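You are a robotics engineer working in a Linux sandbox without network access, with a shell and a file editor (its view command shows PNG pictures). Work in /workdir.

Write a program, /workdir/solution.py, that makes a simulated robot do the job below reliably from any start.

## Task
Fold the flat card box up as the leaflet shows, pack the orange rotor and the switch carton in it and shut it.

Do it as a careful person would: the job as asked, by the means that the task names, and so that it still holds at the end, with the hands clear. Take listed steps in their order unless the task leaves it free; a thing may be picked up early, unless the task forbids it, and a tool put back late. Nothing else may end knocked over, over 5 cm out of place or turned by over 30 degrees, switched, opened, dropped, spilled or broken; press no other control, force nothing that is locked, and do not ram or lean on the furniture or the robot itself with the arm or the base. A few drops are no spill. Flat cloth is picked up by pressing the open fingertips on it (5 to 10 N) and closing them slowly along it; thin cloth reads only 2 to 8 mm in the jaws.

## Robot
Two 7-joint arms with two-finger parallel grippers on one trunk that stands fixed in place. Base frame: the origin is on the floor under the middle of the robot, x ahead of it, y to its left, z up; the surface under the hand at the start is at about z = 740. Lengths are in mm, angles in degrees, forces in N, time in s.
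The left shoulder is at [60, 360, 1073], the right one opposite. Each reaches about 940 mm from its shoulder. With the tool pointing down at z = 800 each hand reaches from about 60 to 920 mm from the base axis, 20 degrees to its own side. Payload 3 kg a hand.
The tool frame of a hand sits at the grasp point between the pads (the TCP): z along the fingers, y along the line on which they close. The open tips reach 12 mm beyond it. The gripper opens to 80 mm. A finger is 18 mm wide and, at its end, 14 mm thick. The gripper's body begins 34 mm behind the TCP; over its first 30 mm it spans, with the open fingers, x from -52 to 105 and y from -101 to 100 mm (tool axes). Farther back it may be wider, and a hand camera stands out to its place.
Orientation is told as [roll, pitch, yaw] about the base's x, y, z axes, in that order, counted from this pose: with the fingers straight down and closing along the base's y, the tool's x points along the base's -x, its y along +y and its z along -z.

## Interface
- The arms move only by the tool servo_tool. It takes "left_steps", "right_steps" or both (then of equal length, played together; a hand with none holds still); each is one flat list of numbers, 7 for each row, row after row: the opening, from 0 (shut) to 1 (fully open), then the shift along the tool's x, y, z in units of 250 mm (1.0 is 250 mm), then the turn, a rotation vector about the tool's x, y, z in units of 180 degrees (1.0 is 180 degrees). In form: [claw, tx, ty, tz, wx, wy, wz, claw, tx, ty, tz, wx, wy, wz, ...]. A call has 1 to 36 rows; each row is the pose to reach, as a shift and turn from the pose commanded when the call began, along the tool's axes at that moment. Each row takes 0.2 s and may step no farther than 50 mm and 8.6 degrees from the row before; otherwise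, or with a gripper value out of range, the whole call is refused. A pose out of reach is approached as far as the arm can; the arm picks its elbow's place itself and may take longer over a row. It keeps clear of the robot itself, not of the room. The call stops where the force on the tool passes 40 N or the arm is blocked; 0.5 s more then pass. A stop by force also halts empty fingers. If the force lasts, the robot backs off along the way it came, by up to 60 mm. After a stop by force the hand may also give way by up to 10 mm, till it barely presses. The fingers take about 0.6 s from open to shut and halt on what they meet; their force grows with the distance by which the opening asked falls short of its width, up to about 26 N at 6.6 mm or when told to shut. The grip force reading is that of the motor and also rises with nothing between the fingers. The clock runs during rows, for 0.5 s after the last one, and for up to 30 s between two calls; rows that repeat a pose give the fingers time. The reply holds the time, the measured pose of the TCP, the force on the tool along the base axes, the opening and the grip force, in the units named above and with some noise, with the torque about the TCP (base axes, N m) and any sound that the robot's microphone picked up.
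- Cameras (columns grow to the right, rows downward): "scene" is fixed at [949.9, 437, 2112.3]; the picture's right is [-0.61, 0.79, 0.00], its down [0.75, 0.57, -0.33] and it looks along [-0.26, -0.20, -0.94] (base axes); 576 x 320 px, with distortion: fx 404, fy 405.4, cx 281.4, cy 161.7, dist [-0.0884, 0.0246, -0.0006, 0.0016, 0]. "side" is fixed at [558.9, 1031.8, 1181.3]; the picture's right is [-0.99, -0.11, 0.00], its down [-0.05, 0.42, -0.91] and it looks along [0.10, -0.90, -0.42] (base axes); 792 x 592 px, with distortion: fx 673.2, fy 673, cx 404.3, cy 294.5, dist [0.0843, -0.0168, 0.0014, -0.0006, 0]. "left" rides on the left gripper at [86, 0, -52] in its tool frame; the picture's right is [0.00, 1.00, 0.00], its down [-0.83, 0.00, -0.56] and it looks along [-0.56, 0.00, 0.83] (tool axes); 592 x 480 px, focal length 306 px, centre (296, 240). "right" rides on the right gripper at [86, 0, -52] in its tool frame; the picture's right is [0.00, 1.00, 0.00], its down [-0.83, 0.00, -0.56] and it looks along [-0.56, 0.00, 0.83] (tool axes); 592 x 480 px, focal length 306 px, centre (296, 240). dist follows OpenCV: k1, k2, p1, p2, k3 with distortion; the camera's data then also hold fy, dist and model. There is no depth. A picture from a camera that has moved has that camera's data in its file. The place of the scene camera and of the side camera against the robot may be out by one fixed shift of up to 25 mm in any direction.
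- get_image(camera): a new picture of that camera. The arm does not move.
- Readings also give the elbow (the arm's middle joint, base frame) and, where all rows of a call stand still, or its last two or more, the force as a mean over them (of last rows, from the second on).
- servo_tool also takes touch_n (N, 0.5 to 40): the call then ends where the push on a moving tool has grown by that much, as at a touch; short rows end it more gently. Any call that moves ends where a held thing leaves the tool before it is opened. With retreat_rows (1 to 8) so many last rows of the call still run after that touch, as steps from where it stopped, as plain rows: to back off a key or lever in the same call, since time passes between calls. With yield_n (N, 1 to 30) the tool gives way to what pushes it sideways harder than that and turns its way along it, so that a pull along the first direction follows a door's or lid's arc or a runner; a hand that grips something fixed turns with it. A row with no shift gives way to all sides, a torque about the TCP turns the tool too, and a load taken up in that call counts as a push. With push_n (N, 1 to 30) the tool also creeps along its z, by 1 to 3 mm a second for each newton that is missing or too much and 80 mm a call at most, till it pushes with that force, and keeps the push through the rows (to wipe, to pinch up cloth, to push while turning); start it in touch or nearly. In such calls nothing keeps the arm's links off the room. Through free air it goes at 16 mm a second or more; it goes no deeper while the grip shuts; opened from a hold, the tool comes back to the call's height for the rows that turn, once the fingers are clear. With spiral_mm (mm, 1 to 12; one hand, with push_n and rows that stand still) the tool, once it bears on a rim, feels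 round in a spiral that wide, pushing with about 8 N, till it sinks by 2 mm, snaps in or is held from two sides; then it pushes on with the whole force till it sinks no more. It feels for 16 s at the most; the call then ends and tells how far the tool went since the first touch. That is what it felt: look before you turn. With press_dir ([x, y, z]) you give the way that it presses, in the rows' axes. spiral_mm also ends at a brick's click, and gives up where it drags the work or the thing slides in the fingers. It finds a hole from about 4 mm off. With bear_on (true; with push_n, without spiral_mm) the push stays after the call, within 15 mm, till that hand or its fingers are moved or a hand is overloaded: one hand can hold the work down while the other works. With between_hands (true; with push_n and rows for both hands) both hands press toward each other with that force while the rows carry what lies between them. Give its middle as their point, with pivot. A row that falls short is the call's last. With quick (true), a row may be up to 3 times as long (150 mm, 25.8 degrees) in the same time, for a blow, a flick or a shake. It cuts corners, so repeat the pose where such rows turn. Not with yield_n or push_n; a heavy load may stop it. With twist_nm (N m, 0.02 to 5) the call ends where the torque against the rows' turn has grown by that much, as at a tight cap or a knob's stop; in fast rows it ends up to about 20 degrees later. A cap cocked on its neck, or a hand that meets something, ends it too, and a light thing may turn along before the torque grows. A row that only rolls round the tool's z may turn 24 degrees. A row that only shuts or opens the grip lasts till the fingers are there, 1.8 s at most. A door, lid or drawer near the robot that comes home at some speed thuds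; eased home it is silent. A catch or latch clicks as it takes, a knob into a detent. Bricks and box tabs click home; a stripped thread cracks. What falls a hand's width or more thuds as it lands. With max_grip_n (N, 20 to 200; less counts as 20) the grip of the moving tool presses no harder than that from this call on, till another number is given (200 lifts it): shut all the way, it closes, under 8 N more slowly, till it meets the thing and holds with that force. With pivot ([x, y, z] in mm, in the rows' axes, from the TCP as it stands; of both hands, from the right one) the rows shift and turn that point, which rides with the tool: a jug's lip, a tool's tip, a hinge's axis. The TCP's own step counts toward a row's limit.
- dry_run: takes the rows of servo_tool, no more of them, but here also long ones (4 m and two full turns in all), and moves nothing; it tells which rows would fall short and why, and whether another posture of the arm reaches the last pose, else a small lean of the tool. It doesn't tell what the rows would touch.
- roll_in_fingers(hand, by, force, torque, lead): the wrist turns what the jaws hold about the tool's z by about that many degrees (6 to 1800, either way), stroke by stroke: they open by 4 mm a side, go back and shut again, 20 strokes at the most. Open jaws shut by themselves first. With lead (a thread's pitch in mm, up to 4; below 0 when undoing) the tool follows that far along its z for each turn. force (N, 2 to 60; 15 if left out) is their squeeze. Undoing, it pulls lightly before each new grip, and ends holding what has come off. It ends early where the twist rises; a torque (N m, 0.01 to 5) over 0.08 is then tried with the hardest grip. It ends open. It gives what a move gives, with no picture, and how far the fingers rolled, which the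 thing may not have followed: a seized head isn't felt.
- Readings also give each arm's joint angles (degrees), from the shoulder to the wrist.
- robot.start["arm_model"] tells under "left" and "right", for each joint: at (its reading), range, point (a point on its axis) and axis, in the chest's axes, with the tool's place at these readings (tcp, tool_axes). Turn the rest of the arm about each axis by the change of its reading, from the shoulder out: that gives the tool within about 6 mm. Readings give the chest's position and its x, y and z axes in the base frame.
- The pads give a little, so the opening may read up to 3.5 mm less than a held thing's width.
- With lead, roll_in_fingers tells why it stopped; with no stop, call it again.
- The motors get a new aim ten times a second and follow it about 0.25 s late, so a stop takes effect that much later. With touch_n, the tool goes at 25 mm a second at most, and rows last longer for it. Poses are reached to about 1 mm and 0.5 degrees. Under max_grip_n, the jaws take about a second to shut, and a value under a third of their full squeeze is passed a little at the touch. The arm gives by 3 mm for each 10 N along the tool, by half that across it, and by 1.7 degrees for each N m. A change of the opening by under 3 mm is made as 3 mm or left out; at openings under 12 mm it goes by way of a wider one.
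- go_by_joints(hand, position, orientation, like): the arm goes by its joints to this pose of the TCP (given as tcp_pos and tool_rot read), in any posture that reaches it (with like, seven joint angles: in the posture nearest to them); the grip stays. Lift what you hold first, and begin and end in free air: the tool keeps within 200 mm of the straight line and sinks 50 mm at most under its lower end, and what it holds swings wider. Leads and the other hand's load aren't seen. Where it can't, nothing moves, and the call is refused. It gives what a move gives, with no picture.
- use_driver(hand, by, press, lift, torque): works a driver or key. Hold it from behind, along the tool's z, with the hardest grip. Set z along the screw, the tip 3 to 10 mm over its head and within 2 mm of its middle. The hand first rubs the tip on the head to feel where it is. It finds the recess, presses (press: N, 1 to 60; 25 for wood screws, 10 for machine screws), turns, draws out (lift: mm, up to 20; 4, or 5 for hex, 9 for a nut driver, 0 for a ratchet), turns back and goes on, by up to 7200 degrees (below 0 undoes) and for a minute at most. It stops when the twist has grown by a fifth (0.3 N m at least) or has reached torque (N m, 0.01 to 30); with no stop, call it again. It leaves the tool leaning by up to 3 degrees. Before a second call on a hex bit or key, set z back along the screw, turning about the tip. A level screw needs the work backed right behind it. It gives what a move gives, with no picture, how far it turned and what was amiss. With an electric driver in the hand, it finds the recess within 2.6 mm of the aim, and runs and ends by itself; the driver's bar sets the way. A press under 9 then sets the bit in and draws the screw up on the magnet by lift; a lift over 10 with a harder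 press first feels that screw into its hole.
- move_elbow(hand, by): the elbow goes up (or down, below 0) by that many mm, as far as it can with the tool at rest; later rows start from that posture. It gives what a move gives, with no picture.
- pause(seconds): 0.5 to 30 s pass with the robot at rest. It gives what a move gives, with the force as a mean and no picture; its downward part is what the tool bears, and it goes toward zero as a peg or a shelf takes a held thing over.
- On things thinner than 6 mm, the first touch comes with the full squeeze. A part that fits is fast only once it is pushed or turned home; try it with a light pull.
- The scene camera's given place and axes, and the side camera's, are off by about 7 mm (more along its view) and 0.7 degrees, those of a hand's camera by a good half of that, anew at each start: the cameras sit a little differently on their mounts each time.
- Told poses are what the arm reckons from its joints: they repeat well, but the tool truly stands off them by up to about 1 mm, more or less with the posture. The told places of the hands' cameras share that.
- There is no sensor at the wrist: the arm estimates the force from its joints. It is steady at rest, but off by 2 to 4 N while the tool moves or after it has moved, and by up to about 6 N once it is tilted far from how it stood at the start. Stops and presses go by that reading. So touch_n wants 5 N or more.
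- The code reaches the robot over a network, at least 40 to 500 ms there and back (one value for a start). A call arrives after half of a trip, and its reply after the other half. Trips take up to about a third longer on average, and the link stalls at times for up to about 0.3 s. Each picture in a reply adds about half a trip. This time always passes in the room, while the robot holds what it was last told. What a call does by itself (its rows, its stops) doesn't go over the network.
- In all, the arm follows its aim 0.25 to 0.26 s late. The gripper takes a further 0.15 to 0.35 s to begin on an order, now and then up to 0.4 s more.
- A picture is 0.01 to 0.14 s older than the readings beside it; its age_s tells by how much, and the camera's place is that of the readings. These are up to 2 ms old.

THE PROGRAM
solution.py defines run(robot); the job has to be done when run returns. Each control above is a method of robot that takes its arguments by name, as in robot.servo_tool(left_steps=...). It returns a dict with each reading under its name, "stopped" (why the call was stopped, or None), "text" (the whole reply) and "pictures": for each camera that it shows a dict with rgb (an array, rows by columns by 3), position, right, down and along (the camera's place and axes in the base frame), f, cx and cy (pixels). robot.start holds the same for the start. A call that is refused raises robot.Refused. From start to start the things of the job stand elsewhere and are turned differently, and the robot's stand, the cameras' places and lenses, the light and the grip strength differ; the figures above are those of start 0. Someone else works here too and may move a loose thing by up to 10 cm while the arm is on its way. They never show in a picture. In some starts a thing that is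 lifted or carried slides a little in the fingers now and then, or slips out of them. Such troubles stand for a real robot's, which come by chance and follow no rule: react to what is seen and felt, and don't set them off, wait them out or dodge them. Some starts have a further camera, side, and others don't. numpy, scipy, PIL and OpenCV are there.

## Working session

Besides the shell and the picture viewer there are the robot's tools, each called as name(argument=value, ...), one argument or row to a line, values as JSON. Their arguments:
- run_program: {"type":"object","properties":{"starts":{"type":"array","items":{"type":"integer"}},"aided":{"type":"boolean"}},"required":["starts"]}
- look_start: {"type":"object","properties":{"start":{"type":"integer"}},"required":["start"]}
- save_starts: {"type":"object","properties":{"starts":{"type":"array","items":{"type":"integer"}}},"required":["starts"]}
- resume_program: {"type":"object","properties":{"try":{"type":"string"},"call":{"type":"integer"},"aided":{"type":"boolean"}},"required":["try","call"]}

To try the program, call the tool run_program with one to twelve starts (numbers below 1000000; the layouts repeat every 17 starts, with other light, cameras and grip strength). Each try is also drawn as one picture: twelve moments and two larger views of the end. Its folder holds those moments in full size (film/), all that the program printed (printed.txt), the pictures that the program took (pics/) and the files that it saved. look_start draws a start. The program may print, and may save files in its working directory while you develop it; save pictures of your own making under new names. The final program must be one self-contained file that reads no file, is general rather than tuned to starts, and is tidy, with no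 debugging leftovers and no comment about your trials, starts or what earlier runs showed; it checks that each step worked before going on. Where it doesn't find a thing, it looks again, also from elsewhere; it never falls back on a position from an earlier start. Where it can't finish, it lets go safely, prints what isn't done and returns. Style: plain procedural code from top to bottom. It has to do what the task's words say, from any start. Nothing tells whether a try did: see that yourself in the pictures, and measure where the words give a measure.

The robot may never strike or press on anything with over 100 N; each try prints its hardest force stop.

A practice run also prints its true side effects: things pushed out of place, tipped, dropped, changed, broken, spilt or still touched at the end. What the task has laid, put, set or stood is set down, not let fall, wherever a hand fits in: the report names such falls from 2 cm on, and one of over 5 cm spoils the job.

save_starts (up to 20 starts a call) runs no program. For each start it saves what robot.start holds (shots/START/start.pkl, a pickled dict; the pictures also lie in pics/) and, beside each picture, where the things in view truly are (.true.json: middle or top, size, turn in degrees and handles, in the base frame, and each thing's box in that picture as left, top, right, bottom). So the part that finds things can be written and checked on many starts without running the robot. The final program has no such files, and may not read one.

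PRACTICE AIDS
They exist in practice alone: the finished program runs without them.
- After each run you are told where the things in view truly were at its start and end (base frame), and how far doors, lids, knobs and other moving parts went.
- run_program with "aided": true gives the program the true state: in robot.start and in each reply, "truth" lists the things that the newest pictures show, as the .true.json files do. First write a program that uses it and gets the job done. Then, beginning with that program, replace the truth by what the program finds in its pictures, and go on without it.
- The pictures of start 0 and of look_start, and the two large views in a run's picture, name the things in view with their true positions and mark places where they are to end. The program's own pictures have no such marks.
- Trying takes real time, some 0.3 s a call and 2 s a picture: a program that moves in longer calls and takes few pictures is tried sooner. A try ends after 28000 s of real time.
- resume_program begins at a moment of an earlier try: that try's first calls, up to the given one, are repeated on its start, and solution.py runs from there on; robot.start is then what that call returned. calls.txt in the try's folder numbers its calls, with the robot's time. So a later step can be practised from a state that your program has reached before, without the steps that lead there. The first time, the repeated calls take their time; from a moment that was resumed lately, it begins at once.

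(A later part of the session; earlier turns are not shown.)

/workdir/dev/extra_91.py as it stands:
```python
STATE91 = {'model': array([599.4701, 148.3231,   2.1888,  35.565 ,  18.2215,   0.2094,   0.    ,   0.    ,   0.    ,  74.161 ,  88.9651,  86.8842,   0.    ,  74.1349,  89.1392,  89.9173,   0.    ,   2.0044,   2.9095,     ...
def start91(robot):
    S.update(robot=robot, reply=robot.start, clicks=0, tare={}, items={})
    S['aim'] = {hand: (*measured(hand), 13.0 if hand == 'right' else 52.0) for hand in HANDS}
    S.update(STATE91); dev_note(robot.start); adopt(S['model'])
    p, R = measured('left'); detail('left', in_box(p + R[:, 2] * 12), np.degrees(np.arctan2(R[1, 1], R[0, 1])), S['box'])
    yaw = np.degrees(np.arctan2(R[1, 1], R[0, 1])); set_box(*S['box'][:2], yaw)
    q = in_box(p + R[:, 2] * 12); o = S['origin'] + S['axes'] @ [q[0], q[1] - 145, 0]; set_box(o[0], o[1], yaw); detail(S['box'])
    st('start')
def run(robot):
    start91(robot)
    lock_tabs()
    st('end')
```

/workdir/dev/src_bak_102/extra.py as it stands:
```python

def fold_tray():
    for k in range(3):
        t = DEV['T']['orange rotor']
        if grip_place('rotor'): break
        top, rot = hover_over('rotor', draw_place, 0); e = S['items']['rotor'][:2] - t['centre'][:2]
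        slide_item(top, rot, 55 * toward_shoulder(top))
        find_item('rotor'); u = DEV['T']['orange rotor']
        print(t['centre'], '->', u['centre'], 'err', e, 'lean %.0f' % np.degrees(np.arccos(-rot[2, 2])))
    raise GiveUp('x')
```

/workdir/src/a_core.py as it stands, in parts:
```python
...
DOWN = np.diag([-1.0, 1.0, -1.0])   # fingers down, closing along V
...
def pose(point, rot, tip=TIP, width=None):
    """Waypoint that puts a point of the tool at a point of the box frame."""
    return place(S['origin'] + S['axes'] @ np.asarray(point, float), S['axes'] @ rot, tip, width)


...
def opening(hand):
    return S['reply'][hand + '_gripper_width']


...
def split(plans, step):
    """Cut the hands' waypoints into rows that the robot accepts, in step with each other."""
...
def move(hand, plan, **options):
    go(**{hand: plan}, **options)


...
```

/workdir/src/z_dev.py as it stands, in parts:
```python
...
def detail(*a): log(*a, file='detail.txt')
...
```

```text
truly, at the start (base frame, mm): flat card box middle [570.0, 187.0, 741.0], turned 2.0 degrees; orange rotor middle [781.0, -156.0, 749.0], turned -28.0 degrees; flat card box inside top [570.0, 189.0, 743.0], turned 2.0 degrees; switch carton middle [544.0, -175.0, 749.0], turned -119.0 degrees; flat card box back wall middle [566.0, 300.0, 741.0], turned to -0.0 degrees (shut 90.0, open 0.0); flat card box lid middle [561.0, 408.0, 741.0], turned to 0.0 degrees (shut 90.0, open 0.0); flat card box left back ear middle [448.0, 295.0, 741.0], turned to 0.0 degrees (shut 90.0, open 0.0); flat card box left lid wing middle [454.0, 407.0, 741.0], turned to 0.0 degrees (shut 90.0, open 0.0); flat card box inner wall middle [577.0, 14.0, 741.0], turned to -0.0 degrees (shut 90.0, open 0.0); flat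 card box right lid wing middle [669.0, 416.0, 741.0], turned to 0.0 degrees (shut 90.0, open 0.0); flat card box right back ear middle [684.0, 304.0, 741.0], turned to 0.0 degrees (shut 90.0, open 0.0); flat card box wall top middle [576.0, 44.0, 741.0], turned to -0.0 degrees (shut 90.0, open 0.0); flat card box lid flap middle [557.0, 511.0, 741.0], turned to 0.0 degrees (shut 90.0, open 0.0); flat card box right front ear middle [693.0, 79.0, 741.0], turned to -0.0 degrees (shut 90.0, open 0.0); flat card box left side middle [452.0, 182.0, 741.0], turned to 0.0 degrees (shut 90.0, open 0.0); flat card box front wall middle [575.0, 74.0, 741.0], turned to -0.0 degrees (shut 90.0, open 0.0)
truly, at the end (base frame, mm): flat card box middle [460.0, 167.0, 741.0], turned 0.0 degrees; orange rotor middle [498.0, 195.0, 752.0], turned 44.0 degrees; flat card box inside top [460.0, 169.0, 743.0], turned 0.0 degrees; switch carton middle [420.0, 144.0, 752.0], turned -90.0 degrees; flat card box wall top middle [460.0, 84.0, 795.0], turned to 88.8 degrees (shut 90.0, open 0.0); flat card box lid flap middle [460.0, 92.0, 774.0], turned to 88.3 degrees (shut 90.0, open 0.0); flat card box front wall middle [460.0, 80.0, 768.0], turned to 89.5 degrees (shut 90.0, open 0.0); flat card box inner wall middle [460.0, 87.0, 769.0], turned to 90.4 degrees (shut 90.0, open 0.0); flat card box left front ear middle [397.0, 84.0, 768.0], turned to 89.6 degrees (shut 90.0, open 0.0); flat card box right front ear middle [522.0, 84.0, 768.0], turned to 89.6 degrees (shut 90.0, open 0.0); flat card box lid middle [460.0, 174.0, 795.0], turned to 91.4 degrees (shut 90.0, open 0.0); flat card box left lid wing middle [373.0, 170.0, 775.0], turned to 88.9 degrees (shut 90.0, open 0.0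); flat card box right lid wing middle [547.0, 170.0, 775.0], turned to 89.0 degrees (shut 90.0, open 0.0); flat card box left side middle [368.0, 167.0, 768.0], turned to 89.2 degrees (shut 90.0, open 0.0); flat card box right side middle [552.0, 167.0, 768.0], turned to 89.2 degrees (shut 90.0, open 0.0); flat card box back wall middle [460.0, 255.0, 768.0], turned to 88.0 degrees (shut 90.0, open 0.0)
truly, parts that move: flat card box back wall turns from 90 (shut) to 0 (open) degrees: -0 at the start, -0.1 to 90.5 on the way, 88 at the end; flat card box lid turns from 90 (shut) to 0 (open) degrees: 0 at the start, -1 to 91.4 on the way, 91.4 at the end; flat card box left back ear turns from 90 (shut) to 0 (open) degrees: 0 at the start, -2.1 to 168.9 on the way, 89.5 at the end; flat card box left lid wing turns from 90 (shut) to 0 (open) degrees: 0 at the start, 0 to 167.9 on the way, 88.9 at the end; flat card box inner wall turns from 90 (shut) to 0 (open) degrees: -0 at the start, -0 to 109.9 on the way, 90.4 at the end; flat card box right lid wing turns from 90 (shut) to 0 (open) degrees: 0 at the start, 0 to 168.1 on the way, 89 at the end; flat card box right back ear turns from 90 (shut) to 0 (open) degrees: 0 at the start, -0.5 to 168.1 on the way, 89.5 at the end; flat card box wall top turns from 90 (shut) to 0 (open) degrees: -0 at the start, -0.2 to 88.8 on the way, 88.8 at the end
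The box is folded, packed and shut.

start 112: the program ran to its end; ended at 853 s after 460 calls; force stops 1, the hardest at 40 N; side effects: none; picture: runs/125_start112/film.png
truly, at the start (base frame, mm): flat card box middle [644.0, 116.0, 741.0], turned 8.0 degrees; orange rotor middle [599.0, -127.0, 749.0], turned -50.0 degrees; flat card box inside top [644.0, 117.0, 743.0], turned 8.0 degrees; switch carton middle [620.0, -261.0, 749.0], turned -137.0 degrees; flat card box back wall middle [629.0, 228.0, 741.0], turned to -0.0 degrees (shut 90.0, open 0.0); flat card box lid middle [615.0, 335.0, 741.0], turned to 0.0 degrees (shut 90.0, open 0.0); flat card box left back ear middle [512.0, 211.0, 741.0], turned to 0.0 degrees (shut 90.0, open 0.0); flat card box left lid wing middle [508.0, 324.0, 741.0], turned to 0.0 degrees (shut 90.0, open 0.0); flat card box right back ear middle [746.0, 243.0, 741.0], turned to 0.0 degrees (shut 90.0, open 0.0); flat card box right lid wing middle [721.0, 353.0, 741.0], turned to 0.0 degrees (shut 90.0, open 0.0); flat card box left side middle [527.0, 100.0, 741.0], turned to 0.0 degrees (shut 90.0, open 0.0); flat card box lid flap middle [601.0, 437.0, 741.0], turned to 0.0 degrees (shut 90.0, open 0.0); flat card box right side middle [762.0, 131.0, 741.0], turned to 0.0 degrees (shut 90.0, open 0.0); leaflet middle [915.0, 144.0, 873.0], turned -90.0 degrees; flat card box front wall middle [659.0, 3.0, 741.0], turned to -0.0 degrees (shut 90.0, open 0.0); flat card box left front ear middle [542.0, -12.0, 741.0], turned to -0.0 degrees (shut 90.0, open 0.0)
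truly, at the end (base frame, mm): flat card box middle [471.0, 177.0, 741.0], turned 2.0 degrees; orange rotor middle [508.0, 208.0, 752.0], turned 47.0 degrees; flat card box inside top [471.0, 179.0, 743.0], turned 2.0 degrees; switch carton middle [433.0, 149.0, 752.0], turned -88.0 degrees; flat card box wall top middle [475.0, 94.0, 795.0], turned to 89.6 degrees (shut 90.0, open 0.0); flat card box lid flap middle [474.0, 102.0, 772.0], turned to 87.2 degrees (shut 90.0, open 0.0); flat card box front wall middle [475.0, 90.0, 768.0], turned to 89.5 degrees (shut 90.0, open 0.0); flat card box inner wall middle [474.0, 97.0, 768.0], turned to 89.6 degrees (shut 90.0, open 0.0); flat card box right front ear middle [537.0, 96.0, 768.0], turned to 89.6 degrees (shut 90.0, open 0.0); flat card box left front ear middle [412.0, 91.0, 768.0], turned to 89.6 degrees (shut 90.0, open 0.0); flat card box lid middle [471.0, 184.0, 794.0], turned to 92.5 degrees (shut 90.0, open 0.0); flat card box right lid wing middle [558.0, 184.0, 774.0], turned to 89.7 degrees (shut 90.0, open 0.0); flat card box left lid wing middle [384.0, 177.0, 774.0], turned to 88.8 degrees (shut 90.0, open 0.0); flat card box right side middle [563.0, 181.0, 768.0], turned to 89.3 degrees (shut 90.0, open 0.0); flat card box left side middle [380.0, 173.0, 768.0], turned to 89.3 degrees (shut 90.0, open 0.0); flat card box back wall middle [468.0, 265.0, 768.0], turned to 87.6 degrees (shut 90.0, open 0.0)
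truly, parts that move: flat card box back wall turns from 90 (shut) to 0 (open) degrees: -0 at the start, -0.2 to 90.5 on the way, 87.6 at the end; flat card box lid turns from 90 (shut) to 0 (open) degrees: 0 at the start, -1.4 to 92.5 on the way, 92.5 at the end; flat card box left back ear turns from 90 (shut) to 0 (open) degrees: 0 at the start, -2.2 to 167.2 on the way, 89.5 at the end; flat card box left lid wing turns from 90 (shut) to 0 (open) degrees: 0 at the start, 0 to 166.5 on the way, 88.8 at the end; flat card box right back ear turns from 90 (shut) to 0 (open) degrees: 0 at the start, -0.6 to 168.9 on the way, 89.5 at the end; flat card box right lid wing turns from 90 (shut) to 0 (open) degrees: 0 at the start, 0 to 168.9 on the way, 89.7 at the end; flat card box left side turns from 90 (shut) to 0 (open) degrees: 0 at the start, 0 to 136.1 on the way, 89.3 at the end; flat card box lid flap turns from 90 (shut) to 0 (open) degrees: 0 at the start, 0 to 113 on the way, 87.2 at the end
The box is folded, packed and shut.

start 113: the program ran to its end; ended at 780 s after 450 calls; force stops 1, the hardest at 89 N; side effects: none; picture: runs/125_start113/film.png
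truly, at the start (base frame, mm): flat card box middle [568.0, 65.0, 741.0], turned -2.0 degrees; orange rotor middle [636.0, -211.0, 749.0], turned -89.0 degrees; flat card box inside top [568.0, 67.0, 743.0], turned -2.0 degrees; switch carton middle [497.0, -232.0, 749.0], turned -21.0 degrees; flat card box back wall middle [572.0, 178.0, 741.0], turned to -0.0 degrees (shut 90.0, open 0.0); flat card box left back ear middle [454.0, 182.0, 741.0], turned to 0.0 degrees (shut 90.0, open 0.0); flat card box left side middle [449.0, 70.0, 741.0], turned to 0.0 degrees (shut 90.0, open 0.0); flat card box right back ear middle [690.0, 173.0, 741.0], turned to 0.0 degrees (shut 90.0, open 0.0); flat card box right side middle [686.0, 60.0, 741.0], turned to 0.0 degrees (shut 90.0, open 0.0); flat card box lid middle [576.0, 286.0, 741.0], turned to 0.0 degrees (shut 90.0, open 0.0); flat card box front wall middle [563.0, -48.0, 741.0], turned to -0.0 degrees (shut 90.0, open 0.0); flat card box left lid wing middle [469.0, 294.0, 741.0], turned to 0.0 degrees (shut 90.0, open 0.0); flat card box left front ear middle [445.0, -43.0, 741.0], turned to -0.0 degrees (shut 90.0, open 0.0); flat card box wall top middle [562.0, -78.0, 741.0], turned to -0.0 degrees (shut 90.0, open 0.0); flat card box right lid wing middle [684.0, 285.0, 741.0], turned to 0.0 degrees (shut 90.0, open 0.0); flat card box right front ear middle [681.0, -52.0, 741.0], turned to -0.0 degrees (shut 90.0, open 0.0)
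truly, at the end (base frame, mm): flat card box middle [462.0, 173.0, 741.0], turned 2.0 degrees; orange rotor middle [498.0, 205.0, 752.0], turned -45.0 degrees; flat card box inside top [462.0, 175.0, 743.0], turned 2.0 degrees; switch carton middle [423.0, 146.0, 752.0], turned 91.0 degrees; flat card box wall top middle [464.0, 89.0, 795.0], turned to 89.0 degrees (shut 90.0, open 0.0); flat card box lid flap middle [464.0, 98.0, 773.0], turned to 87.5 degrees (shut 90.0, open 0.0); flat card box front wall middle [464.0, 86.0, 768.0], turned to 89.5 degrees (shut 90.0, open 0.0); flat card box inner wall middle [464.0, 93.0, 769.0], turned to 90.3 degrees (shut 90.0, open 0.0); flat card box right front ear middle [527.0, 91.0, 768.0], turned to 89.6 degrees (shut 90.0, open 0.0); flat card box left front ear middle [402.0, 88.0, 768.0], turned to 89.6 degrees (shut 90.0, open 0.0); flat card box lid middle [462.0, 180.0, 795.0], turned to 92.2 degrees (shut 90.0, open 0.0); flat card box right lid wing middle [549.0, 179.0, 774.0], turned to 89.1 degrees (shut 90.0, open 0.0); flat card box left lid wing middle [375.0, 174.0, 774.0], turned to 89.7 degrees (shut 90.0, open 0.0); flat card box right side middle [554.0, 175.0, 768.0], turned to 89.3 degrees (shut 90.0, open 0.0); flat card box left side middle [370.0, 170.0, 768.0], turned to 89.3 degrees (shut 90.0, open 0.0); flat card box back wall middle [460.0, 260.0, 768.0], turned to 87.6 degrees (shut 90.0, open 0.0)
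truly, parts that move: flat card box back wall turns from 90 (shut) to 0 (open) degrees: -0 at the start, -0.3 to 90.5 on the way, 87.6 at the end; flat card box left back ear turns from 90 (shut) to 0 (open) degrees: 0 at the start, -1.2 to 168.3 on the way, 89.6 at the end; flat card box left side turns from 90 (shut) to 0 (open) degrees: 0 at the start, 0 to 135.3 on the way, 89.3 at the end; flat card box right back ear turns from 90 (shut) to 0 (open) degrees: 0 at the start, -0.2 to 169.4 on the way, 89.6 at the end; flat card box right side turns from 90 (shut) to 0 (open) degrees: 0 at the start, 0 to 134.4 on the way, 89.3 at the end; flat card box lid turns from 90 (shut) to 0 (open) degrees: 0 at the start, -1 to 92.2 on the way, 92.2 at the end; flat card box front wall turns from 90 (shut) to 0 (open) degrees: -0 at the start, -0 to 90.6 on the way, 89.5 at the end; flat card box left lid wing turns from 90 (shut) to 0 (open) degrees: 0 at the start, -0.1 to 170.5 on the way, 89.7 at the end
pressing the tabs in: stopped in row 3 (right hand): the force on the tool passed its limit at 89 N
The box is folded, packed and shut.

start 114: the program ran to its end; ended at 874 s after 480 calls; force stops 0; side effects: none; picture: runs/125_start114/film.png
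truly, at the start (base frame, mm): flat card box middle [652.0, 215.0, 741.0], turned 29.0 degrees; orange rotor middle [752.0, -101.0, 749.0], turned 27.0 degrees; flat card box inside top [652.0, 217.0, 743.0], turned 29.0 degrees; switch carton middle [580.0, -40.0, 749.0], turned -43.0 degrees; flat card box back wall middle [597.0, 314.0, 741.0], turned to -0.0 degrees (shut 90.0, open 0.0); flat card box lid middle [544.0, 408.0, 741.0], turned to -0.0 degrees (shut 90.0, open 0.0); flat card box right back ear middle [700.0, 371.0, 741.0], turned to 0.0 degrees (shut 90.0, open 0.0); flat card box left back ear middle [494.0, 256.0, 741.0], turned to 0.0 degrees (shut 90.0, open 0.0); flat card box right lid wing middle [636.0, 464.0, 741.0], turned to 0.0 degrees (shut 90.0, open 0.0); flat card box left lid wing middle [449.0, 359.0, 741.0], turned to 0.0 degrees (shut 90.0, open 0.0); flat card box lid flap middle [493.0, 498.0, 741.0], turned to 0.0 degrees (shut 90.0, open 0.0); flat card box right side middle [755.0, 273.0, 741.0], turned to -0.0 degrees (shut 90.0, open 0.0); flat card box left side middle [549.0, 157.0, 741.0], turned to 0.0 degrees (shut 90.0, open 0.0); flat card box left front ear middle [605.0, 59.0, 741.0], turned to -0.0 degrees (shut 90.0, open 0.0); flat card box inner wall middle [737.0, 65.0, 741.0], turned to -0.0 degrees (shut 90.0, open 0.0); flat card box wall top middle [723.0, 90.0, 741.0], turned to -0.0 degrees (shut 90.0, open 0.0)
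truly, at the end (base frame, mm): flat card box middle [543.0, 138.0, 741.0], turned 1.0 degrees; orange rotor middle [581.0, 168.0, 752.0], turned 135.0 degrees; flat card box inside top [543.0, 140.0, 743.0], turned 1.0 degrees; switch carton middle [504.0, 114.0, 752.0], turned 91.0 degrees; flat card box wall top middle [545.0, 55.0, 795.0], turned to 89.5 degrees (shut 90.0, open 0.0); flat card box lid flap middle [545.0, 63.0, 774.0], turned to 87.7 degrees (shut 90.0, open 0.0); flat card box front wall middle [545.0, 51.0, 768.0], turned to 89.5 degrees (shut 90.0, open 0.0); flat card box inner wall middle [545.0, 58.0, 768.0], turned to 89.7 degrees (shut 90.0, open 0.0); flat card box left front ear middle [483.0, 53.0, 768.0], turned to 89.6 degrees (shut 90.0, open 0.0); flat card box right front ear middle [608.0, 56.0, 768.0], turned to 89.6 degrees (shut 90.0, open 0.0); flat card box lid middle [543.0, 145.0, 795.0], turned to 91.9 degrees (shut 90.0, open 0.0); flat card box right lid wing middle [630.0, 144.0, 775.0], turned to 89.3 degrees (shut 90.0, open 0.0); flat card box left lid wing middle [456.0, 140.0, 775.0], turned to 88.3 degrees (shut 90.0, open 0.0); flat card box left side middle [451.0, 136.0, 768.0], turned to 89.2 degrees (shut 90.0, open 0.0); flat card box right side middle [635.0, 140.0, 768.0], turned to 89.2 degrees (shut 90.0, open 0.0); flat card box back wall middle [541.0, 226.0, 768.0], turned to 87.6 degrees (shut 90.0, open 0.0)
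truly, parts that move: flat card box back wall turns from 90 (shut) to 0 (open) degrees: -0 at the start, -0.1 to 90.5 on the way, 87.6 at the end; flat card box lid turns from 90 (shut) to 0 (open) degrees: -0 at the start, -1 to 91.9 on the way, 91.9 at the end; flat card box right back ear turns from 90 (shut) to 0 (open) degrees: 0 at the start, -0.7 to 168.4 on the way, 89.5 at the end; flat card box left back ear turns from 90 (shut) to 0 (open) degrees: 0 at the start, -1.7 to 169.5 on the way, 89.5 at the end; flat card box right lid wing turns from 90 (shut) to 0 (open) degrees: 0 at the start, 0 to 168.5 on the way, 89.3 at the end; flat card box left lid wing turns from 90 (shut) to 0 (open) degrees: 0 at the start, -0.4 to 165.8 on the way, 88.3 at the end; flat card box lid flap turns from 90 (shut) to 0 (open) degrees: 0 at the start, 0 to 111 on the way, 87.7 at the end; flat card box right side turns from 90 (shut) to 0 (open) degrees: -0 at the start, -0 to 134.8 on the way, 89.2 at the end
The box is folded, packed and shut.
```

```bash
cd /workdir; ls runs/125_start113; grep -n -i "stop\|limit" runs/125_start113/calls.txt | cut -c1-300 | head; head -3 runs/125_start113/calls.txt | cut -c1-300; for s in 106 108 112; do grep -n -i "stop\|limit" runs/125_start$s/calls.txt | cut -c1-200 | head -3; done
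```

```text
calls.txt
film
film.png
pics
printed.txt
solution.py
1 0.8 s servo_tool
2 2.4 s servo_tool
3 2.5 s get_image
```

```bash
cd /workdir; sed -n 195,262p runs/125_start113/calls.txt | awk '{printf "%s:%s%s ", $1,$2,($4=="servo_tool"?"":"("$4")")}'; echo; ls runs/125_start113/pics | tr '\n' ' ' | cut -c1-1500; ls runs/125_start113/film
```

```text
195:316.7 196:317.5 197:318.9 198:321.3 199:322.9 200:324.3 201:325.9 202:327.7 203:329.1 204:330.3 205:331.5 206:332.7 207:333.7 208:335.7 209:337.2 210:343.0 211:345.0 212:347.6 213:348.6 214:350.2 215:351.8 216:353.6 217:355.8 218:356.8 219:358.1 220:360.1 221:361.9 222:363.8 223:366.0 224:367.8 225:369.8 226:372.8 227:373.9 228:375.9 229:377.9 230:380.1 231:381.9 232:385.1 233:387.1 234:389.1 235:392.1 236:393.3 237:394.3 238:396.1 239:398.4 240:400.0 241:403.2 242:403.3(get_image) 243:403.4(get_image) 244:407.7 245:409.3 246:411.1 247:412.3 248:413.9 249:415.1 250:416.3 251:417.3 252:418.3 253:419.3 254:423.0 255:424.4 256:425.6 257:428.0 258:429.4 259:430.9 260:432.1 261:433.4 262:435.9 
000_left.json 000_left.png 000_right.json 000_right.png 000_scene.json 000_scene.png 000_side.json 000_side.png 003_left.json 003_left.png 004_right.json 004_right.png 020_left.json 020_left.png 021_right.json 021_right.png 038_left.json 038_left.png 039_right.json 039_right.png 042_left.json 042_left.png 043_right.json 043_right.png 046_left.json 046_left.png 047_right.json 047_right.png 072_left.json 072_left.png 073_right.json 073_right.png 094_left.json 094_left.png 095_right.json 095_right.png 107_left.json 107_left.png 108_right.json 108_right.png 127_left.json 127_left.png 128_right.json 128_right.png 148_left.json 148_left.png 149_right.json 149_right.png 170_left.json 170_left.png 171_right.json 171_right.png 191_left.json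 191_left.png 192_right.json 192_right.png 212_left.json 212_left.png 213_right.json 213_right.png 228_left.json 228_left.png 229_right.json 229_right.png 281_left.json 281_left.png 282_right.json 282_right.png 312_left.json 312_left.png 313_right.json 313_right.png 332_left.json 332_left.png 333_right.json 333_right.png 368_left.json 368_left.png 369_right.json 369_right.png 403_left.json 403_left.png 404_right.json 404_right.png 427_left.json 427_left.png 428_right.json 428_right.png 431_right.json 431_right.png 445_left.json 445_left.png 446_right.json 446_right.png 448_right.json 448_right.png 451_right.json 451_right.png 465_left.json 465_left.png 466_right.json 466_right.png 468_right.json 468_right.png 501_left.json 501_left.png 502_right.jso
00_0s.png
01_39s.png
02_66s.png
03_104s.png
04_149s.png
05_187s.png
06_260s.png
07_326s.png
08_454s.png
09_622s.png
10_692s.png
11_780s.png
```

```bash
cd /workdir; cp dev/extra_91.py src/extra.py; cat >> src/extra.py <<'EOF'
def run(robot):
    start91(robot)
    detail(robot.start.get('stopped'))
    def at(z, width):
        try:
            move('right', pose([0, -81, z], DOWN, width=width), step=2, hold=4)
        except Trouble as t: detail(str(t))
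        st('z%d w%.1f %.1f' % (z, width, opening('right')))
    at(15, 13); at(15, 7.5); at(4, 7.5); at(1, 13); at(0, 13)
EOF
./mk vision; grep -n "^2[12][0-9] " runs/107_start84/calls.txt | head -0; python3 - <<'EOF'
import re
L=[l.split() for l in open('/workdir/runs/107_start86/calls.txt')]
print([(int(L[i][0]), round(float(L[i][1])-float(L[i-1][1]),1)) for i in range(214,240)])
EOF
grep -E "^(B z|z[-0-9]|eased)" runs/107_start86/detail.txt | cut -c1-20 | tr '\n' ';'
```

```text
[(215, 1.0), (216, 1.6), (217, 2.1), (218, 0.8), (219, 0.8), (220, 1.9), (221, 2.2), (222, 1.0), (223, 1.9), (224, 2.0), (225, 1.4), (226, 2.4), (227, 1.6), (228, 1.4), (229, 0.8), (230, 1.0), (231, 1.9), (232, 3.0), (233, 2.0), (234, 2.1), (235, 3.0), (236, 1.6), (237, 2.6), (238, 1.7), (239, 3.2), (240, 0.1)]
eased #215 t=359 L 2;B z30 w38 #216 t=361;B z24 w30 #219 t=364;B z15 w27 #220 t=366;B z14 w22 #223 t=371;B z14 w17 #224 t=373;B z13 w13 #225 t=375;z15 w13.0 #226 t=377;z15 w7.5 #227 t=379 ;z19 w13.0 #230 t=382;z19 w6.0 #231 t=384 ;z4 w6.0 #232 t=387 L;z9 w9.5 #233 t=389 L;z15 w16.0 #234 t=391;z-1 w16.0 #235 t=394;
```

resume_program(
  try="125_start113",
  call=223,
  aided=true,
)

```text
start 113: the program ran to its end; ended at 376 s after 5 calls; force stops 0; side effects: spares roll is still touched; picture: runs/126_start113/film.png
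truly, at the start (base frame, mm): flat card box middle [568.0, 65.0, 741.0], turned -2.0 degrees; orange rotor middle [636.0, -211.0, 749.0], turned -89.0 degrees; flat card box inside top [568.0, 67.0, 743.0], turned -2.0 degrees; switch carton middle [497.0, -232.0, 749.0], turned -21.0 degrees; flat card box back wall middle [572.0, 178.0, 741.0], turned to -0.0 degrees (shut 90.0, open 0.0); flat card box left back ear middle [454.0, 182.0, 741.0], turned to 0.0 degrees (shut 90.0, open 0.0); flat card box left side middle [449.0, 70.0, 741.0], turned to 0.0 degrees (shut 90.0, open 0.0); flat card box right back ear middle [690.0, 173.0, 741.0], turned to 0.0 degrees (shut 90.0, open 0.0); flat card box right side middle [686.0, 60.0, 741.0], turned to 0.0 degrees (shut 90.0, open 0.0); flat card box lid middle [576.0, 286.0, 741.0], turned to 0.0 degrees (shut 90.0, open 0.0); flat card box front wall middle [563.0, -48.0, 741.0], turned to -0.0 degrees (shut 90.0, open 0.0); flat card box left lid wing middle [469.0, 294.0, 741.0], turned to 0.0 degrees (shut 90.0, open 0.0); flat card box left front ear middle [445.0, -43.0, 741.0], turned to -0.0 degrees (shut 90.0, open 0.0); flat card box wall top middle [562.0, -78.0, 741.0], turned to -0.0 degrees (shut 90.0, open 0.0); flat card box right lid wing middle [684.0, 285.0, 741.0], turned to 0.0 degrees (shut 90.0, open 0.0); flat card box right front ear middle [681.0, -52.0, 741.0], turned to -0.0 degrees (shut 90.0, open 0.0)
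truly, at the end (base frame, mm): flat card box middle [462.0, 178.0, 741.0], turned 1.0 degrees; orange rotor middle [636.0, -211.0, 749.0], turned -89.0 degrees; flat card box inside top [462.0, 179.0, 743.0], turned 1.0 degrees; switch carton middle [497.0, -232.0, 749.0], turned -21.0 degrees; flat card box inner wall middle [464.0, 98.0, 768.0], turned to 90.3 degrees (shut 90.0, open 0.0); flat card box front wall middle [464.0, 91.0, 768.0], turned to 90.5 degrees (shut 90.0, open 0.0); flat card box wall top middle [464.0, 95.0, 795.0], turned to 88.9 degrees (shut 90.0, open 0.0); flat card box right front ear middle [526.0, 96.0, 768.0], turned to 90.4 degrees (shut 90.0, open 0.0); flat card box left front ear middle [401.0, 93.0, 768.0], turned to 90.4 degrees (shut 90.0, open 0.0); flat card box back wall middle [460.0, 291.0, 742.0], turned to 0.0 degrees (shut 90.0, open 0.0); flat card box left back ear middle [398.0, 261.0, 768.0], turned to 87.8 degrees (shut 90.0, open 0.0); flat card box right back ear middle [523.0, 262.0, 768.0], turned to 89.0 degrees (shut 90.0, open 0.0); flat card box right side middle [554.0, 179.0, 768.0], turned to 89.2 degrees (shut 90.0, open 0.0); flat card box left side middle [371.0, 176.0, 768.0], turned to 89.2 degrees (shut 90.0, open 0.0); flat card box lid middle [458.0, 399.0, 742.0], turned to -0.0 degrees (shut 90.0, open 0.0); flat card box left lid wing middle [351.0, 400.0, 742.0], turned to 0.1 degrees (shut 90.0, open 0.0)
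truly, parts that move: flat card box back wall turns from 90 (shut) to 0 (open) degrees: -0 at the start, -0.1 to 0.5 on the way, 0 at the end; flat card box left back ear turns from 90 (shut) to 0 (open) degrees: 0 at the start, -1.2 to 168.3 on the way, 87.8 at the end; flat card box left side turns from 90 (shut) to 0 (open) degrees: 0 at the start, 0 to 135.3 on the way, 89.2 at the end; flat card box right back ear turns from 90 (shut) to 0 (open) degrees: 0 at the start, -0.2 to 169.4 on the way, 89 at the end; flat card box right side turns from 90 (shut) to 0 (open) degrees: 0 at the start, 0 to 134.4 on the way, 89.2 at the end; flat card box lid turns from 90 (shut) to 0 (open) degrees: 0 at the start, 0 to 0.1 on the way, -0 at the end; flat card box front wall turns from 90 (shut) to 0 (open) degrees: -0 at the start, -0 to 90.5 on the way, 90.5 at the end; flat card box left lid wing turns from 90 (shut) to 0 (open) degrees: 0 at the start, 0 to 0.1 on the way, 0.1 at the end
```

```bash
cd /workdir; dev/R 126_start113 1 70 170
```

```text
left [-135.6 175.4 99.2] 1.4295708324048106 [599.5 148.3 2.2]
[460.9 173.5 1.4]
start #1 L 0 145 99.2 F 2 -1 2 w52 R 0 -80 17.1 F -2 0 6 w12 | 0 2 y1 Ns=88 Fs=88 NF=91 FF=91 NB=88 FB=89 fw=90 wt=69 iw=106
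None
z15 w13.0 14.4 #2 L 0 145 99.2 F 2 -1 2 w52 R 0 -81 13.5 F -1 1 2 w14 | 1 0 y1 NF=90 FF=90 fw=90 wt=72 iw=101
z15 w7.5 10.1 #3 L 0 145 99.2 F 2 -1 2 w52 R 0 -81 13.8 F -1 1 0 w10 | 1 2 y1 wt=69 iw=109
z4 w7.5 10.1 #4 L 0 145 99.4 F 1 -1 2 w52 R 1 -80 11.5 F -5 -5 19 w10 | 1 3 y1 
 >> heard: click, click
z1 w13.0 13.3 #5 L 0 145 99.4 F 2 0 2 w52 R 1 -79 9.1 F -4 -1 18 w13 | 1 4 y1 Ns=89 Fs=89 fw=90 wt=89 iw=91
z0 w13.0 13.3 #6 L 0 145 99.4 F 2 0 2 w52 R 1 -79 9.1 F -5 -2 21 w13 | 1 4 y1 
```

```bash
cd /workdir; cp dev/extra_91.py src/extra.py; cat >> src/extra.py <<'EOF'
def run(robot):
    start91(robot)
    detail(robot.start.get('stopped')); detail(robot.start['text'].replace('\n', ' | ')[:1500])
EOF
./mk vision
```

```text
(no output)
```

resume_program(
  try="125_start113",
  call=227,
  aided=true,
)

```text
start 113: the program ran to its end; ended at 374 s after 0 calls; force stops 1, the hardest at 89 N; side effects: spares front is still touched; spares inner is still touched; spares roll is still touched; picture: runs/127_start113/film.png
truly, at the start (base frame, mm): flat card box middle [568.0, 65.0, 741.0], turned -2.0 degrees; orange rotor middle [636.0, -211.0, 749.0], turned -89.0 degrees; flat card box inside top [568.0, 67.0, 743.0], turned -2.0 degrees; switch carton middle [497.0, -232.0, 749.0], turned -21.0 degrees; flat card box back wall middle [572.0, 178.0, 741.0], turned to -0.0 degrees (shut 90.0, open 0.0); flat card box left back ear middle [454.0, 182.0, 741.0], turned to 0.0 degrees (shut 90.0, open 0.0); flat card box left side middle [449.0, 70.0, 741.0], turned to 0.0 degrees (shut 90.0, open 0.0); flat card box right back ear middle [690.0, 173.0, 741.0], turned to 0.0 degrees (shut 90.0, open 0.0); flat card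 box right side middle [686.0, 60.0, 741.0], turned to 0.0 degrees (shut 90.0, open 0.0); flat card box lid middle [576.0, 286.0, 741.0], turned to 0.0 degrees (shut 90.0, open 0.0); flat card box front wall middle [563.0, -48.0, 741.0], turned to -0.0 degrees (shut 90.0, open 0.0); flat card box left lid wing middle [469.0, 294.0, 741.0], turned to 0.0 degrees (shut 90.0, open 0.0); flat card box left front ear middle [445.0, -43.0, 741.0], turned to -0.0 degrees (shut 90.0, open 0.0); flat card box wall top middle [562.0, -78.0, 741.0], turned to -0.0 degrees (shut 90.0, open 0.0); flat card box right lid wing middle [684.0, 285.0, 741.0], turned to 0.0 degrees (shut 90.0, open 0.0); flat card box right front ear middle [681.0, -52.0, 741.0], turned to -0.0 degrees (shut 90.0, open 0.0)
truly, at the end (base frame, mm): flat card box middle [461.0, 178.0, 742.0], turned 1.0 degrees; orange rotor middle [636.0, -211.0, 749.0], turned -89.0 degrees; flat card box inside top [461.0, 179.0, 743.0], turned 1.0 degrees; switch carton middle [497.0, -232.0, 749.0], turned -21.0 degrees; flat card box front wall middle [463.0, 91.0, 768.0], turned to 89.5 degrees (shut 90.0, open 0.0); flat card box inner wall middle [463.0, 100.0, 771.0], turned to 104.2 degrees (shut 90.0, open 0.0); flat card box wall top middle [463.0, 94.0, 796.0], turned to 70.4 degrees (shut 90.0, open 0.0); flat card box left front ear middle [400.0, 93.0, 769.0], turned to 89.8 degrees (shut 90.0, open 0.0); flat card box back wall middle [458.0, 291.0, 741.0], turned to -0.0 degrees (shut 90.0, open 0.0); flat card box left back ear middle [396.0, 260.0, 769.0], turned to 87.7 degrees (shut 90.0, open 0.0); flat card box right back ear middle [522.0, 263.0, 769.0], turned to 89.0 degrees (shut 90.0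, open 0.0); flat card box left side middle [369.0, 175.0, 768.0], turned to 88.2 degrees (shut 90.0, open 0.0); flat card box right side middle [553.0, 180.0, 768.0], turned to 88.2 degrees (shut 90.0, open 0.0); flat card box lid middle [456.0, 399.0, 741.0], turned to 0.0 degrees (shut 90.0, open 0.0); flat card box left lid wing middle [348.0, 400.0, 742.0], turned to 0.1 degrees (shut 90.0, open 0.0); flat card box right lid wing middle [563.0, 405.0, 742.0], turned to 0.1 degrees (shut 90.0, open 0.0)
truly, parts that move: flat card box back wall turns from 90 (shut) to 0 (open) degrees: -0 at the start, -0 to 0.7 on the way, -0 at the end; flat card box left back ear turns from 90 (shut) to 0 (open) degrees: 0 at the start, 0 to 88 on the way, 87.7 at the end; flat card box left side turns from 90 (shut) to 0 (open) degrees: 0 at the start, 0 to 88.3 on the way, 88.2 at the end; flat card box right back ear turns from 90 (shut) to 0 (open) degrees: 0 at the start, 0 to 89.2 on the way, 89 at the end; flat card box right side turns from 90 (shut) to 0 (open) degrees: 0 at the start, 0 to 88.3 on the way, 88.2 at the end; flat card box lid turns from 90 (shut) to 0 (open) degrees: 0 at the start, 0 to 0 on the way, 0 at the end; flat card box front wall turns from 90 (shut) to 0 (open) degrees: -0 at the start, -0 to 90.5 on the way, 89.5 at the end; flat card box left lid wing turns from 90 (shut) to 0 (open) degrees: 0 at the start, 0 to 0.1 on the way, 0.1 at the end
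```

```bash
cd /workdir; dev/R 127_start113 3 70 1500
```

```text
[460.9 173.5 1.4]
start #1 L 0 145 99.2 F -1 0 2 w52 R 0 -78 11.1 F -2 0 0 w14 | 0 4 y1 Ns=88 Fs=88 NB=88 FB=89 fw=90 wt=70 iw=104
stopped in row 3 (right hand): the force on the tool passed its limit at 89 N (the readings are from after the stop); the commanded pose is now the measured one
clock: 373.9 | left_tcp_pos: [457.2, 322.0, 850.7] | left_tool_rot: [0.1, -17.2, -88.6] | left_wrist_force: [-0.5, -0.3, 2.4] | left_wrist_torque: [0.01, 0.03, 0.07] | left_gripper_width: 52.3 | left_finger_force: 0.1 | left_joint angles: [-17.5, 3.0, 21.2, 154.6, 38.8, 26.1, -120.4] | left_elbow: [158.1, 360.0, 1384.9] | right_tcp_pos: [462.5, 95.3, 763.1] | right_tool_rot: [0.3, -0.4, 1.5] | right_wrist_force: [-1.6, -0.2, 0.5] | right_wrist_torque: [-0.07, -0.22, -0.13] | right_gripper_width: 13.7 | right_finger_force: 2.6 | right_joint angles: [39.2, 39.3, 8.9, 112.5, -12.0, 28.6, 55.1] | right_elbow: [256.1, -184.0, 1266.0] | right joints allow a turn about the tool's z of: [110.0, -290.0] | chest position: [-0.1, 0.1, 1073.1] | chest axes: [[1.0, 0.0, 0.0], [0.0, 1.0, 0.0], [0.0, 0.0, 1.0]] | stops so far: 1, the hardest at 89 N | stopped in row 3 (right hand): the force on the tool passed its limit at 89 N (the readings are from after the stop); the commanded pose is now the measured one
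```

resume_program(
  try="125_start113",
  call=226,
  aided=true,
)

```text
start 113: the program ran to its end; ended at 373 s after 0 calls; force stops 0; side effects: spares front is still touched; spares inner is still touched; picture: runs/128_start113/film.png
truly, at the start (base frame, mm): flat card box middle [568.0, 65.0, 741.0], turned -2.0 degrees; orange rotor middle [636.0, -211.0, 749.0], turned -89.0 degrees; flat card box inside top [568.0, 67.0, 743.0], turned -2.0 degrees; switch carton middle [497.0, -232.0, 749.0], turned -21.0 degrees; flat card box back wall middle [572.0, 178.0, 741.0], turned to -0.0 degrees (shut 90.0, open 0.0); flat card box left back ear middle [454.0, 182.0, 741.0], turned to 0.0 degrees (shut 90.0, open 0.0); flat card box left side middle [449.0, 70.0, 741.0], turned to 0.0 degrees (shut 90.0, open 0.0); flat card box right back ear middle [690.0, 173.0, 741.0], turned to 0.0 degrees (shut 90.0, open 0.0); flat card box right side middle [686.0, 60.0, 741.0], turned to 0.0 degrees (shut 90.0, open 0.0); flat card box lid middle [576.0, 286.0, 741.0], turned to 0.0 degrees (shut 90.0, open 0.0); flat card box front wall middle [563.0, -48.0, 741.0], turned to -0.0 degrees (shut 90.0, open 0.0); flat card box left lid wing middle [469.0, 294.0, 741.0], turned to 0.0 degrees (shut 90.0, open 0.0); flat card box left front ear middle [445.0, -43.0, 741.0], turned to -0.0 degrees (shut 90.0, open 0.0); flat card box wall top middle [562.0, -78.0, 741.0], turned to -0.0 degrees (shut 90.0, open 0.0); flat card box right lid wing middle [684.0, 285.0, 741.0], turned to 0.0 degrees (shut 90.0, open 0.0); flat card box right front ear middle [681.0, -52.0, 741.0], turned to -0.0 degrees (shut 90.0, open 0.0)
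truly, at the end (base frame, mm): flat card box middle [461.0, 177.0, 741.0], turned 2.0 degrees; orange rotor middle [636.0, -211.0, 749.0], turned -89.0 degrees; flat card box inside top [461.0, 179.0, 743.0], turned 2.0 degrees; switch carton middle [497.0, -232.0, 749.0], turned -21.0 degrees; flat card box front wall middle [463.0, 91.0, 768.0], turned to 90.3 degrees (shut 90.0, open 0.0); flat card box inner wall middle [463.0, 98.0, 771.0], turned to 109.5 degrees (shut 90.0, open 0.0); flat card box wall top middle [463.0, 94.0, 796.0], turned to 68.9 degrees (shut 90.0, open 0.0); flat card box back wall middle [458.0, 291.0, 741.0], turned to -0.0 degrees (shut 90.0, open 0.0); flat card box left back ear middle [396.0, 260.0, 769.0], turned to 87.8 degrees (shut 90.0, open 0.0); flat card box right back ear middle [522.0, 263.0, 769.0], turned to 89.1 degrees (shut 90.0, open 0.0); flat card box left side middle [369.0, 175.0, 768.0], turned to 88.3 degrees (shut 90.0, open 0.0); flat card box right side middle [553.0, 180.0, 768.0], turned to 88.3 degrees (shut 90.0, open 0.0); flat card box lid middle [455.0, 398.0, 741.0], turned to -0.0 degrees (shut 90.0, open 0.0); flat card box left lid wing middle [347.0, 399.0, 742.0], turned to 0.1 degrees (shut 90.0, open 0.0); flat card box right lid wing middle [563.0, 405.0, 742.0], turned to 0.1 degrees (shut 90.0, open 0.0); flat card box lid flap middle [452.0, 502.0, 742.0], turned to 0.0 degrees (shut 90.0, open 0.0)
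truly, parts that move: flat card box back wall turns from 90 (shut) to 0 (open) degrees: -0 at the start, -0 to 0.7 on the way, -0 at the end; flat card box left back ear turns from 90 (shut) to 0 (open) degrees: 0 at the start, 0 to 88 on the way, 87.8 at the end; flat card box left side turns from 90 (shut) to 0 (open) degrees: 0 at the start, 0 to 88.3 on the way, 88.3 at the end; flat card box right back ear turns from 90 (shut) to 0 (open) degrees: 0 at the start, 0 to 89.2 on the way, 89.1 at the end; flat card box right side turns from 90 (shut) to 0 (open) degrees: 0 at the start, 0 to 88.3 on the way, 88.3 at the end; flat card box lid turns from 90 (shut) to 0 (open) degrees: 0 at the start, 0 to 0 on the way, -0 at the end; flat card box front wall turns from 90 (shut) to 0 (open) degrees: -0 at the start, -0 to 90.5 on the way, 90.3 at the end; flat card box left lid wing turns from 90 (shut) to 0 (open) degrees: 0 at the start, 0 to 0.1 on the way, 0.1 at the end
```

```bash
cd /workdir; dev/R 128_start113 3 1 200
```

```text
start #1 L 0 145 99.5 F 1 -1 2 w52 R 0 -80 16.7 F -6 -8 27 w10 | 1 4 y2 Ns=88 Fs=88 NB=88 FB=89 fw=90 wt=69 iw=110
```

```bash
cd /workdir; dev/R 128_start113 4 1 200; for s in 106 112; do cat runs/125_start$s/printed.txt | head; done; grep -h "passed its limit\|>> row" runs/10[0-7]_*/log.txt runs/10[0-7]_*/detail.txt | grep -o "limit at [0-9]* N" | sort | uniq -c
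```

```text
None
The box is folded, packed and shut.
The box is folded, packed and shut.
     14 limit at 40 N
      2 limit at 41 N
      2 limit at 59 N
      2 limit at 70 N
```

```bash
cd /workdir; grep -B3 -A1 "limit at \(4[3-9]\|[5-9][0-9]\|1[0-9][0-9]\) N" runs/09[0-9]_*/detail.txt runs/10[0-7]_*/detail.txt | sed -E 's/ t=[0-9]+//; s/sw[-0-9\/]+ //; s/  */ /g; s/runs\///; s/\/detail.txt//' | cut -c1-170 | head -70
```

```text
090_start55-gathered #260 L 3 86 42.2 F -3 -1 21 w48 R -1 -74 55.5 F -2 -7 0 w58 | 1 1 y0 fw=73 wt=55 iw=36
090_start55-B z30 w38 #262 L 3 85 42.4 F -2 -2 20 w48 R 0 -69 42.7 F -11 -8 22 w50 gap21 block-body | 1 1 y0 fw=81 wt=15 iw=98
090_start55-B z24 w30 #263 L 3 85 42.5 F -1 -1 20 w48 R 0 -70 40.9 F -12 -10 32 w50 gap17 block-body | 1 1 y0 wt=19 iw=99
090_start55: >> stopped in row 3 (right hand): the force on the tool passed its limit at 43 N 
090_start55-trouble #264 L 4 86 44.7 F -3 -4 12 w50 R 0 -72 40.5 F -3 -5 2 w50 gap18 block-body | 1 2 y0 Ns=90 Fs=88 NB=92 FB=92 fw=78 wt=21
--
092_start70-z4 w7.5 #254 L -1 145 97.8 F 2 -1 -1 w52 R 1 -81 14.7 F -6 -5 22 w10 
092_start70- >> heard: click, click
092_start70-z0 w7.5 #255 L -1 145 98.0 F 2 -1 -1 w52 R 1 -80 14.4 F -9 -7 30 w10 
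092_start70: >> stopped in row 3 (right hand): the force on the tool passed its limit at 43 N 
092_start70-trouble #256 L 0 145 97.5 F 1 1 0 w52 R 1 -81 10.4 F -1 0 1 w16 
--
092_start72- creep d0 z-0.1 #174 L -1 5 4.9 F -4 -4 18 w40 R 0 -210 0.7 F -1 -3 6 
092_start72- creep d-2 z-0.1 #175 L -1 5 4.9 F -4 -4 18 w40 R 0 -210 0.7 F -2 -6 6 
092_start72- creep d-4 z-0.1 #176 L -1 5 4.9 F -4 -3 18 w40 R -1 -210 0.8 F -1 -11 7 
092_start72: >> stopped in row 9 (left hand): the force on the tool passed its limit at 44 N 
092_start72-c55 #179 L -1 7 4.8 F -4 -2 21 w40 R 0 -184 45.6 F 0 3 3 
--
095_start62-home out -6 #425 | 1 2 y-1 fw=90
095_start62-== layinlidback #427 box 461 160 -1.2 e -0.5 -0.8 -0.2 Ns=90/89 Fs=90/89 NF=90/90 FF=90/90 NB=90/88 FB=90/87 fw=90/90 wt=90/88 iw=90/91 lid=8/7 flap=45/47 Nw=
095_start62-anchor #433 R -1 -77 62.6 F 1 -3 20 | 1 1 y-1 
095_start62: >> stopped in row 13 (left hand): the force on the tool passed its limit at 102 N 
095_start62-trouble #435 L 0 363 32.6 F 0 -1 2 w6 R -1 -77 62.9 F 3 -2 2 | 1 0 y-1 
095_start62-home out -7 #438 | 1 0 y-1 
095_start62-== shuttlid #440 box 461 159 -1.2 e -0.6 -1.3 -0.3 
095_start62-anchor #446 R -1 -77 62.4 F 3 -1 20 | 1 1 y-1 
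095_start62: >> stopped in row 14 (left hand): the force on the tool passed its limit at 109 N 
095_start62-trouble #448 L 1 365 31.2 F 1 -1 3 w10 R 0 -76 62.9 F 4 0 4 | 1 2 y-1 
095_start62-home out -7 #451 | 1 2 y-1 
095_start62-== shuttlid #453 box 461 160 -1.2 e -0.5 -1.0 -0.0 
095_start62-anchor #458 R 0 -77 62.5 F -1 -2 19 | 1 1 y-1 
095_start62: >> stopped in row 13 (left hand): the force on the tool passed its limit at 87 N 
095_start62-trouble #460 L 0 363 33.8 F 1 -1 0 w2 R 0 -77 63.1 F 1 -1 5 | 1 1 y-1 
--
097_start62-== raisibackwall #444 box 460 160 -1.4 e -0.8 -1.3 0.0 bw=5/5 lid=14/14 
097_start62-anchor #450 R -1 -77 62.5 F 1 -2 19 | 1 2 y-1 
097_start62-under #452 L 0 300 43.8 F 2 6 2 R -1 -77 62.5 F 2 -2 19 | 1 2 y-1 lid=20 flap=47
097_start62: >> stopped in row 14 (left hand): the force on the tool passed its limit at 48 N 
097_start62-trouble #455 L 3 40 147.5 F 3 0 3 w80 R 1 -78 62.9 F 4 -2 4 | 2 -1 y-2 bw=70 lid=56 Nw=87 Fw=88
--
097_start62-under #469 L 0 281 77.6 F 1 0 1 R 0 -77 58.4 F 1 3 19 | 1 -7 y-8 wt=90 iw=89
097_start62-up #472 L 1 25 129.8 F 1 3 12 w80 R 0 -79 50.9 F 1 0 0 | 3 -43 y-8 bw=67 lid=57 flap=45
097_start62-let #473 L 0 24 127.2 F 1 0 5 w80 R -1 -79 68.3 F 2 0 -1 | 3 -43 y-8 bw=69
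097_start62: >> stopped in row 6 (left hand): the force on the tool passed its limit at 44 N 
097_start62-trouble #475 L 3 22 125.6 F 1 0 2 w80 R 0 -149 78.5 F 3 0 3 | 3 -51 y-9 NB=94 FB=91 Nw=86 Fw=87
--
100_start77-on top #18 R 244 -114 8.2 F 3 1 3 | 1 -3 y-7 
100_start77-drawn #19 R 193 -133 7.3 F 2 0 1 | 1 -3 y-7 
100_start77-on top #26 R 252 -120 15.2 F 0 -1 10 | 1 -3 y-7 
100_start77: >> stopped in row 3 (right hand): the force on the tool passed its limit at 70 N 
--
105_start79- creep d0 z-0.1 #167 L -1 6 5.2 F -4 2 19 w40 R 0 -210 1.5 F 1 -6 6 
105_start79- creep d-2 z-0.1 #168 L -1 6 5.2 F -3 3 19 w40 R 0 -210 1.5 F -1 -11 8 
105_start79- creep d-4 z-0.1 #169 L -1 6 5.2 F -3 3 19 w40 R 0 -210 1.5 F 0 -14 8 
105_start79: >> stopped in row 11 (left hand): the force on the tool passed its limit at 59 N 
105_start79-c55 #172 L -1 7 5.2 F -3 0 18 w40 R 0 -184 46.2 F 2 -2 2 
```

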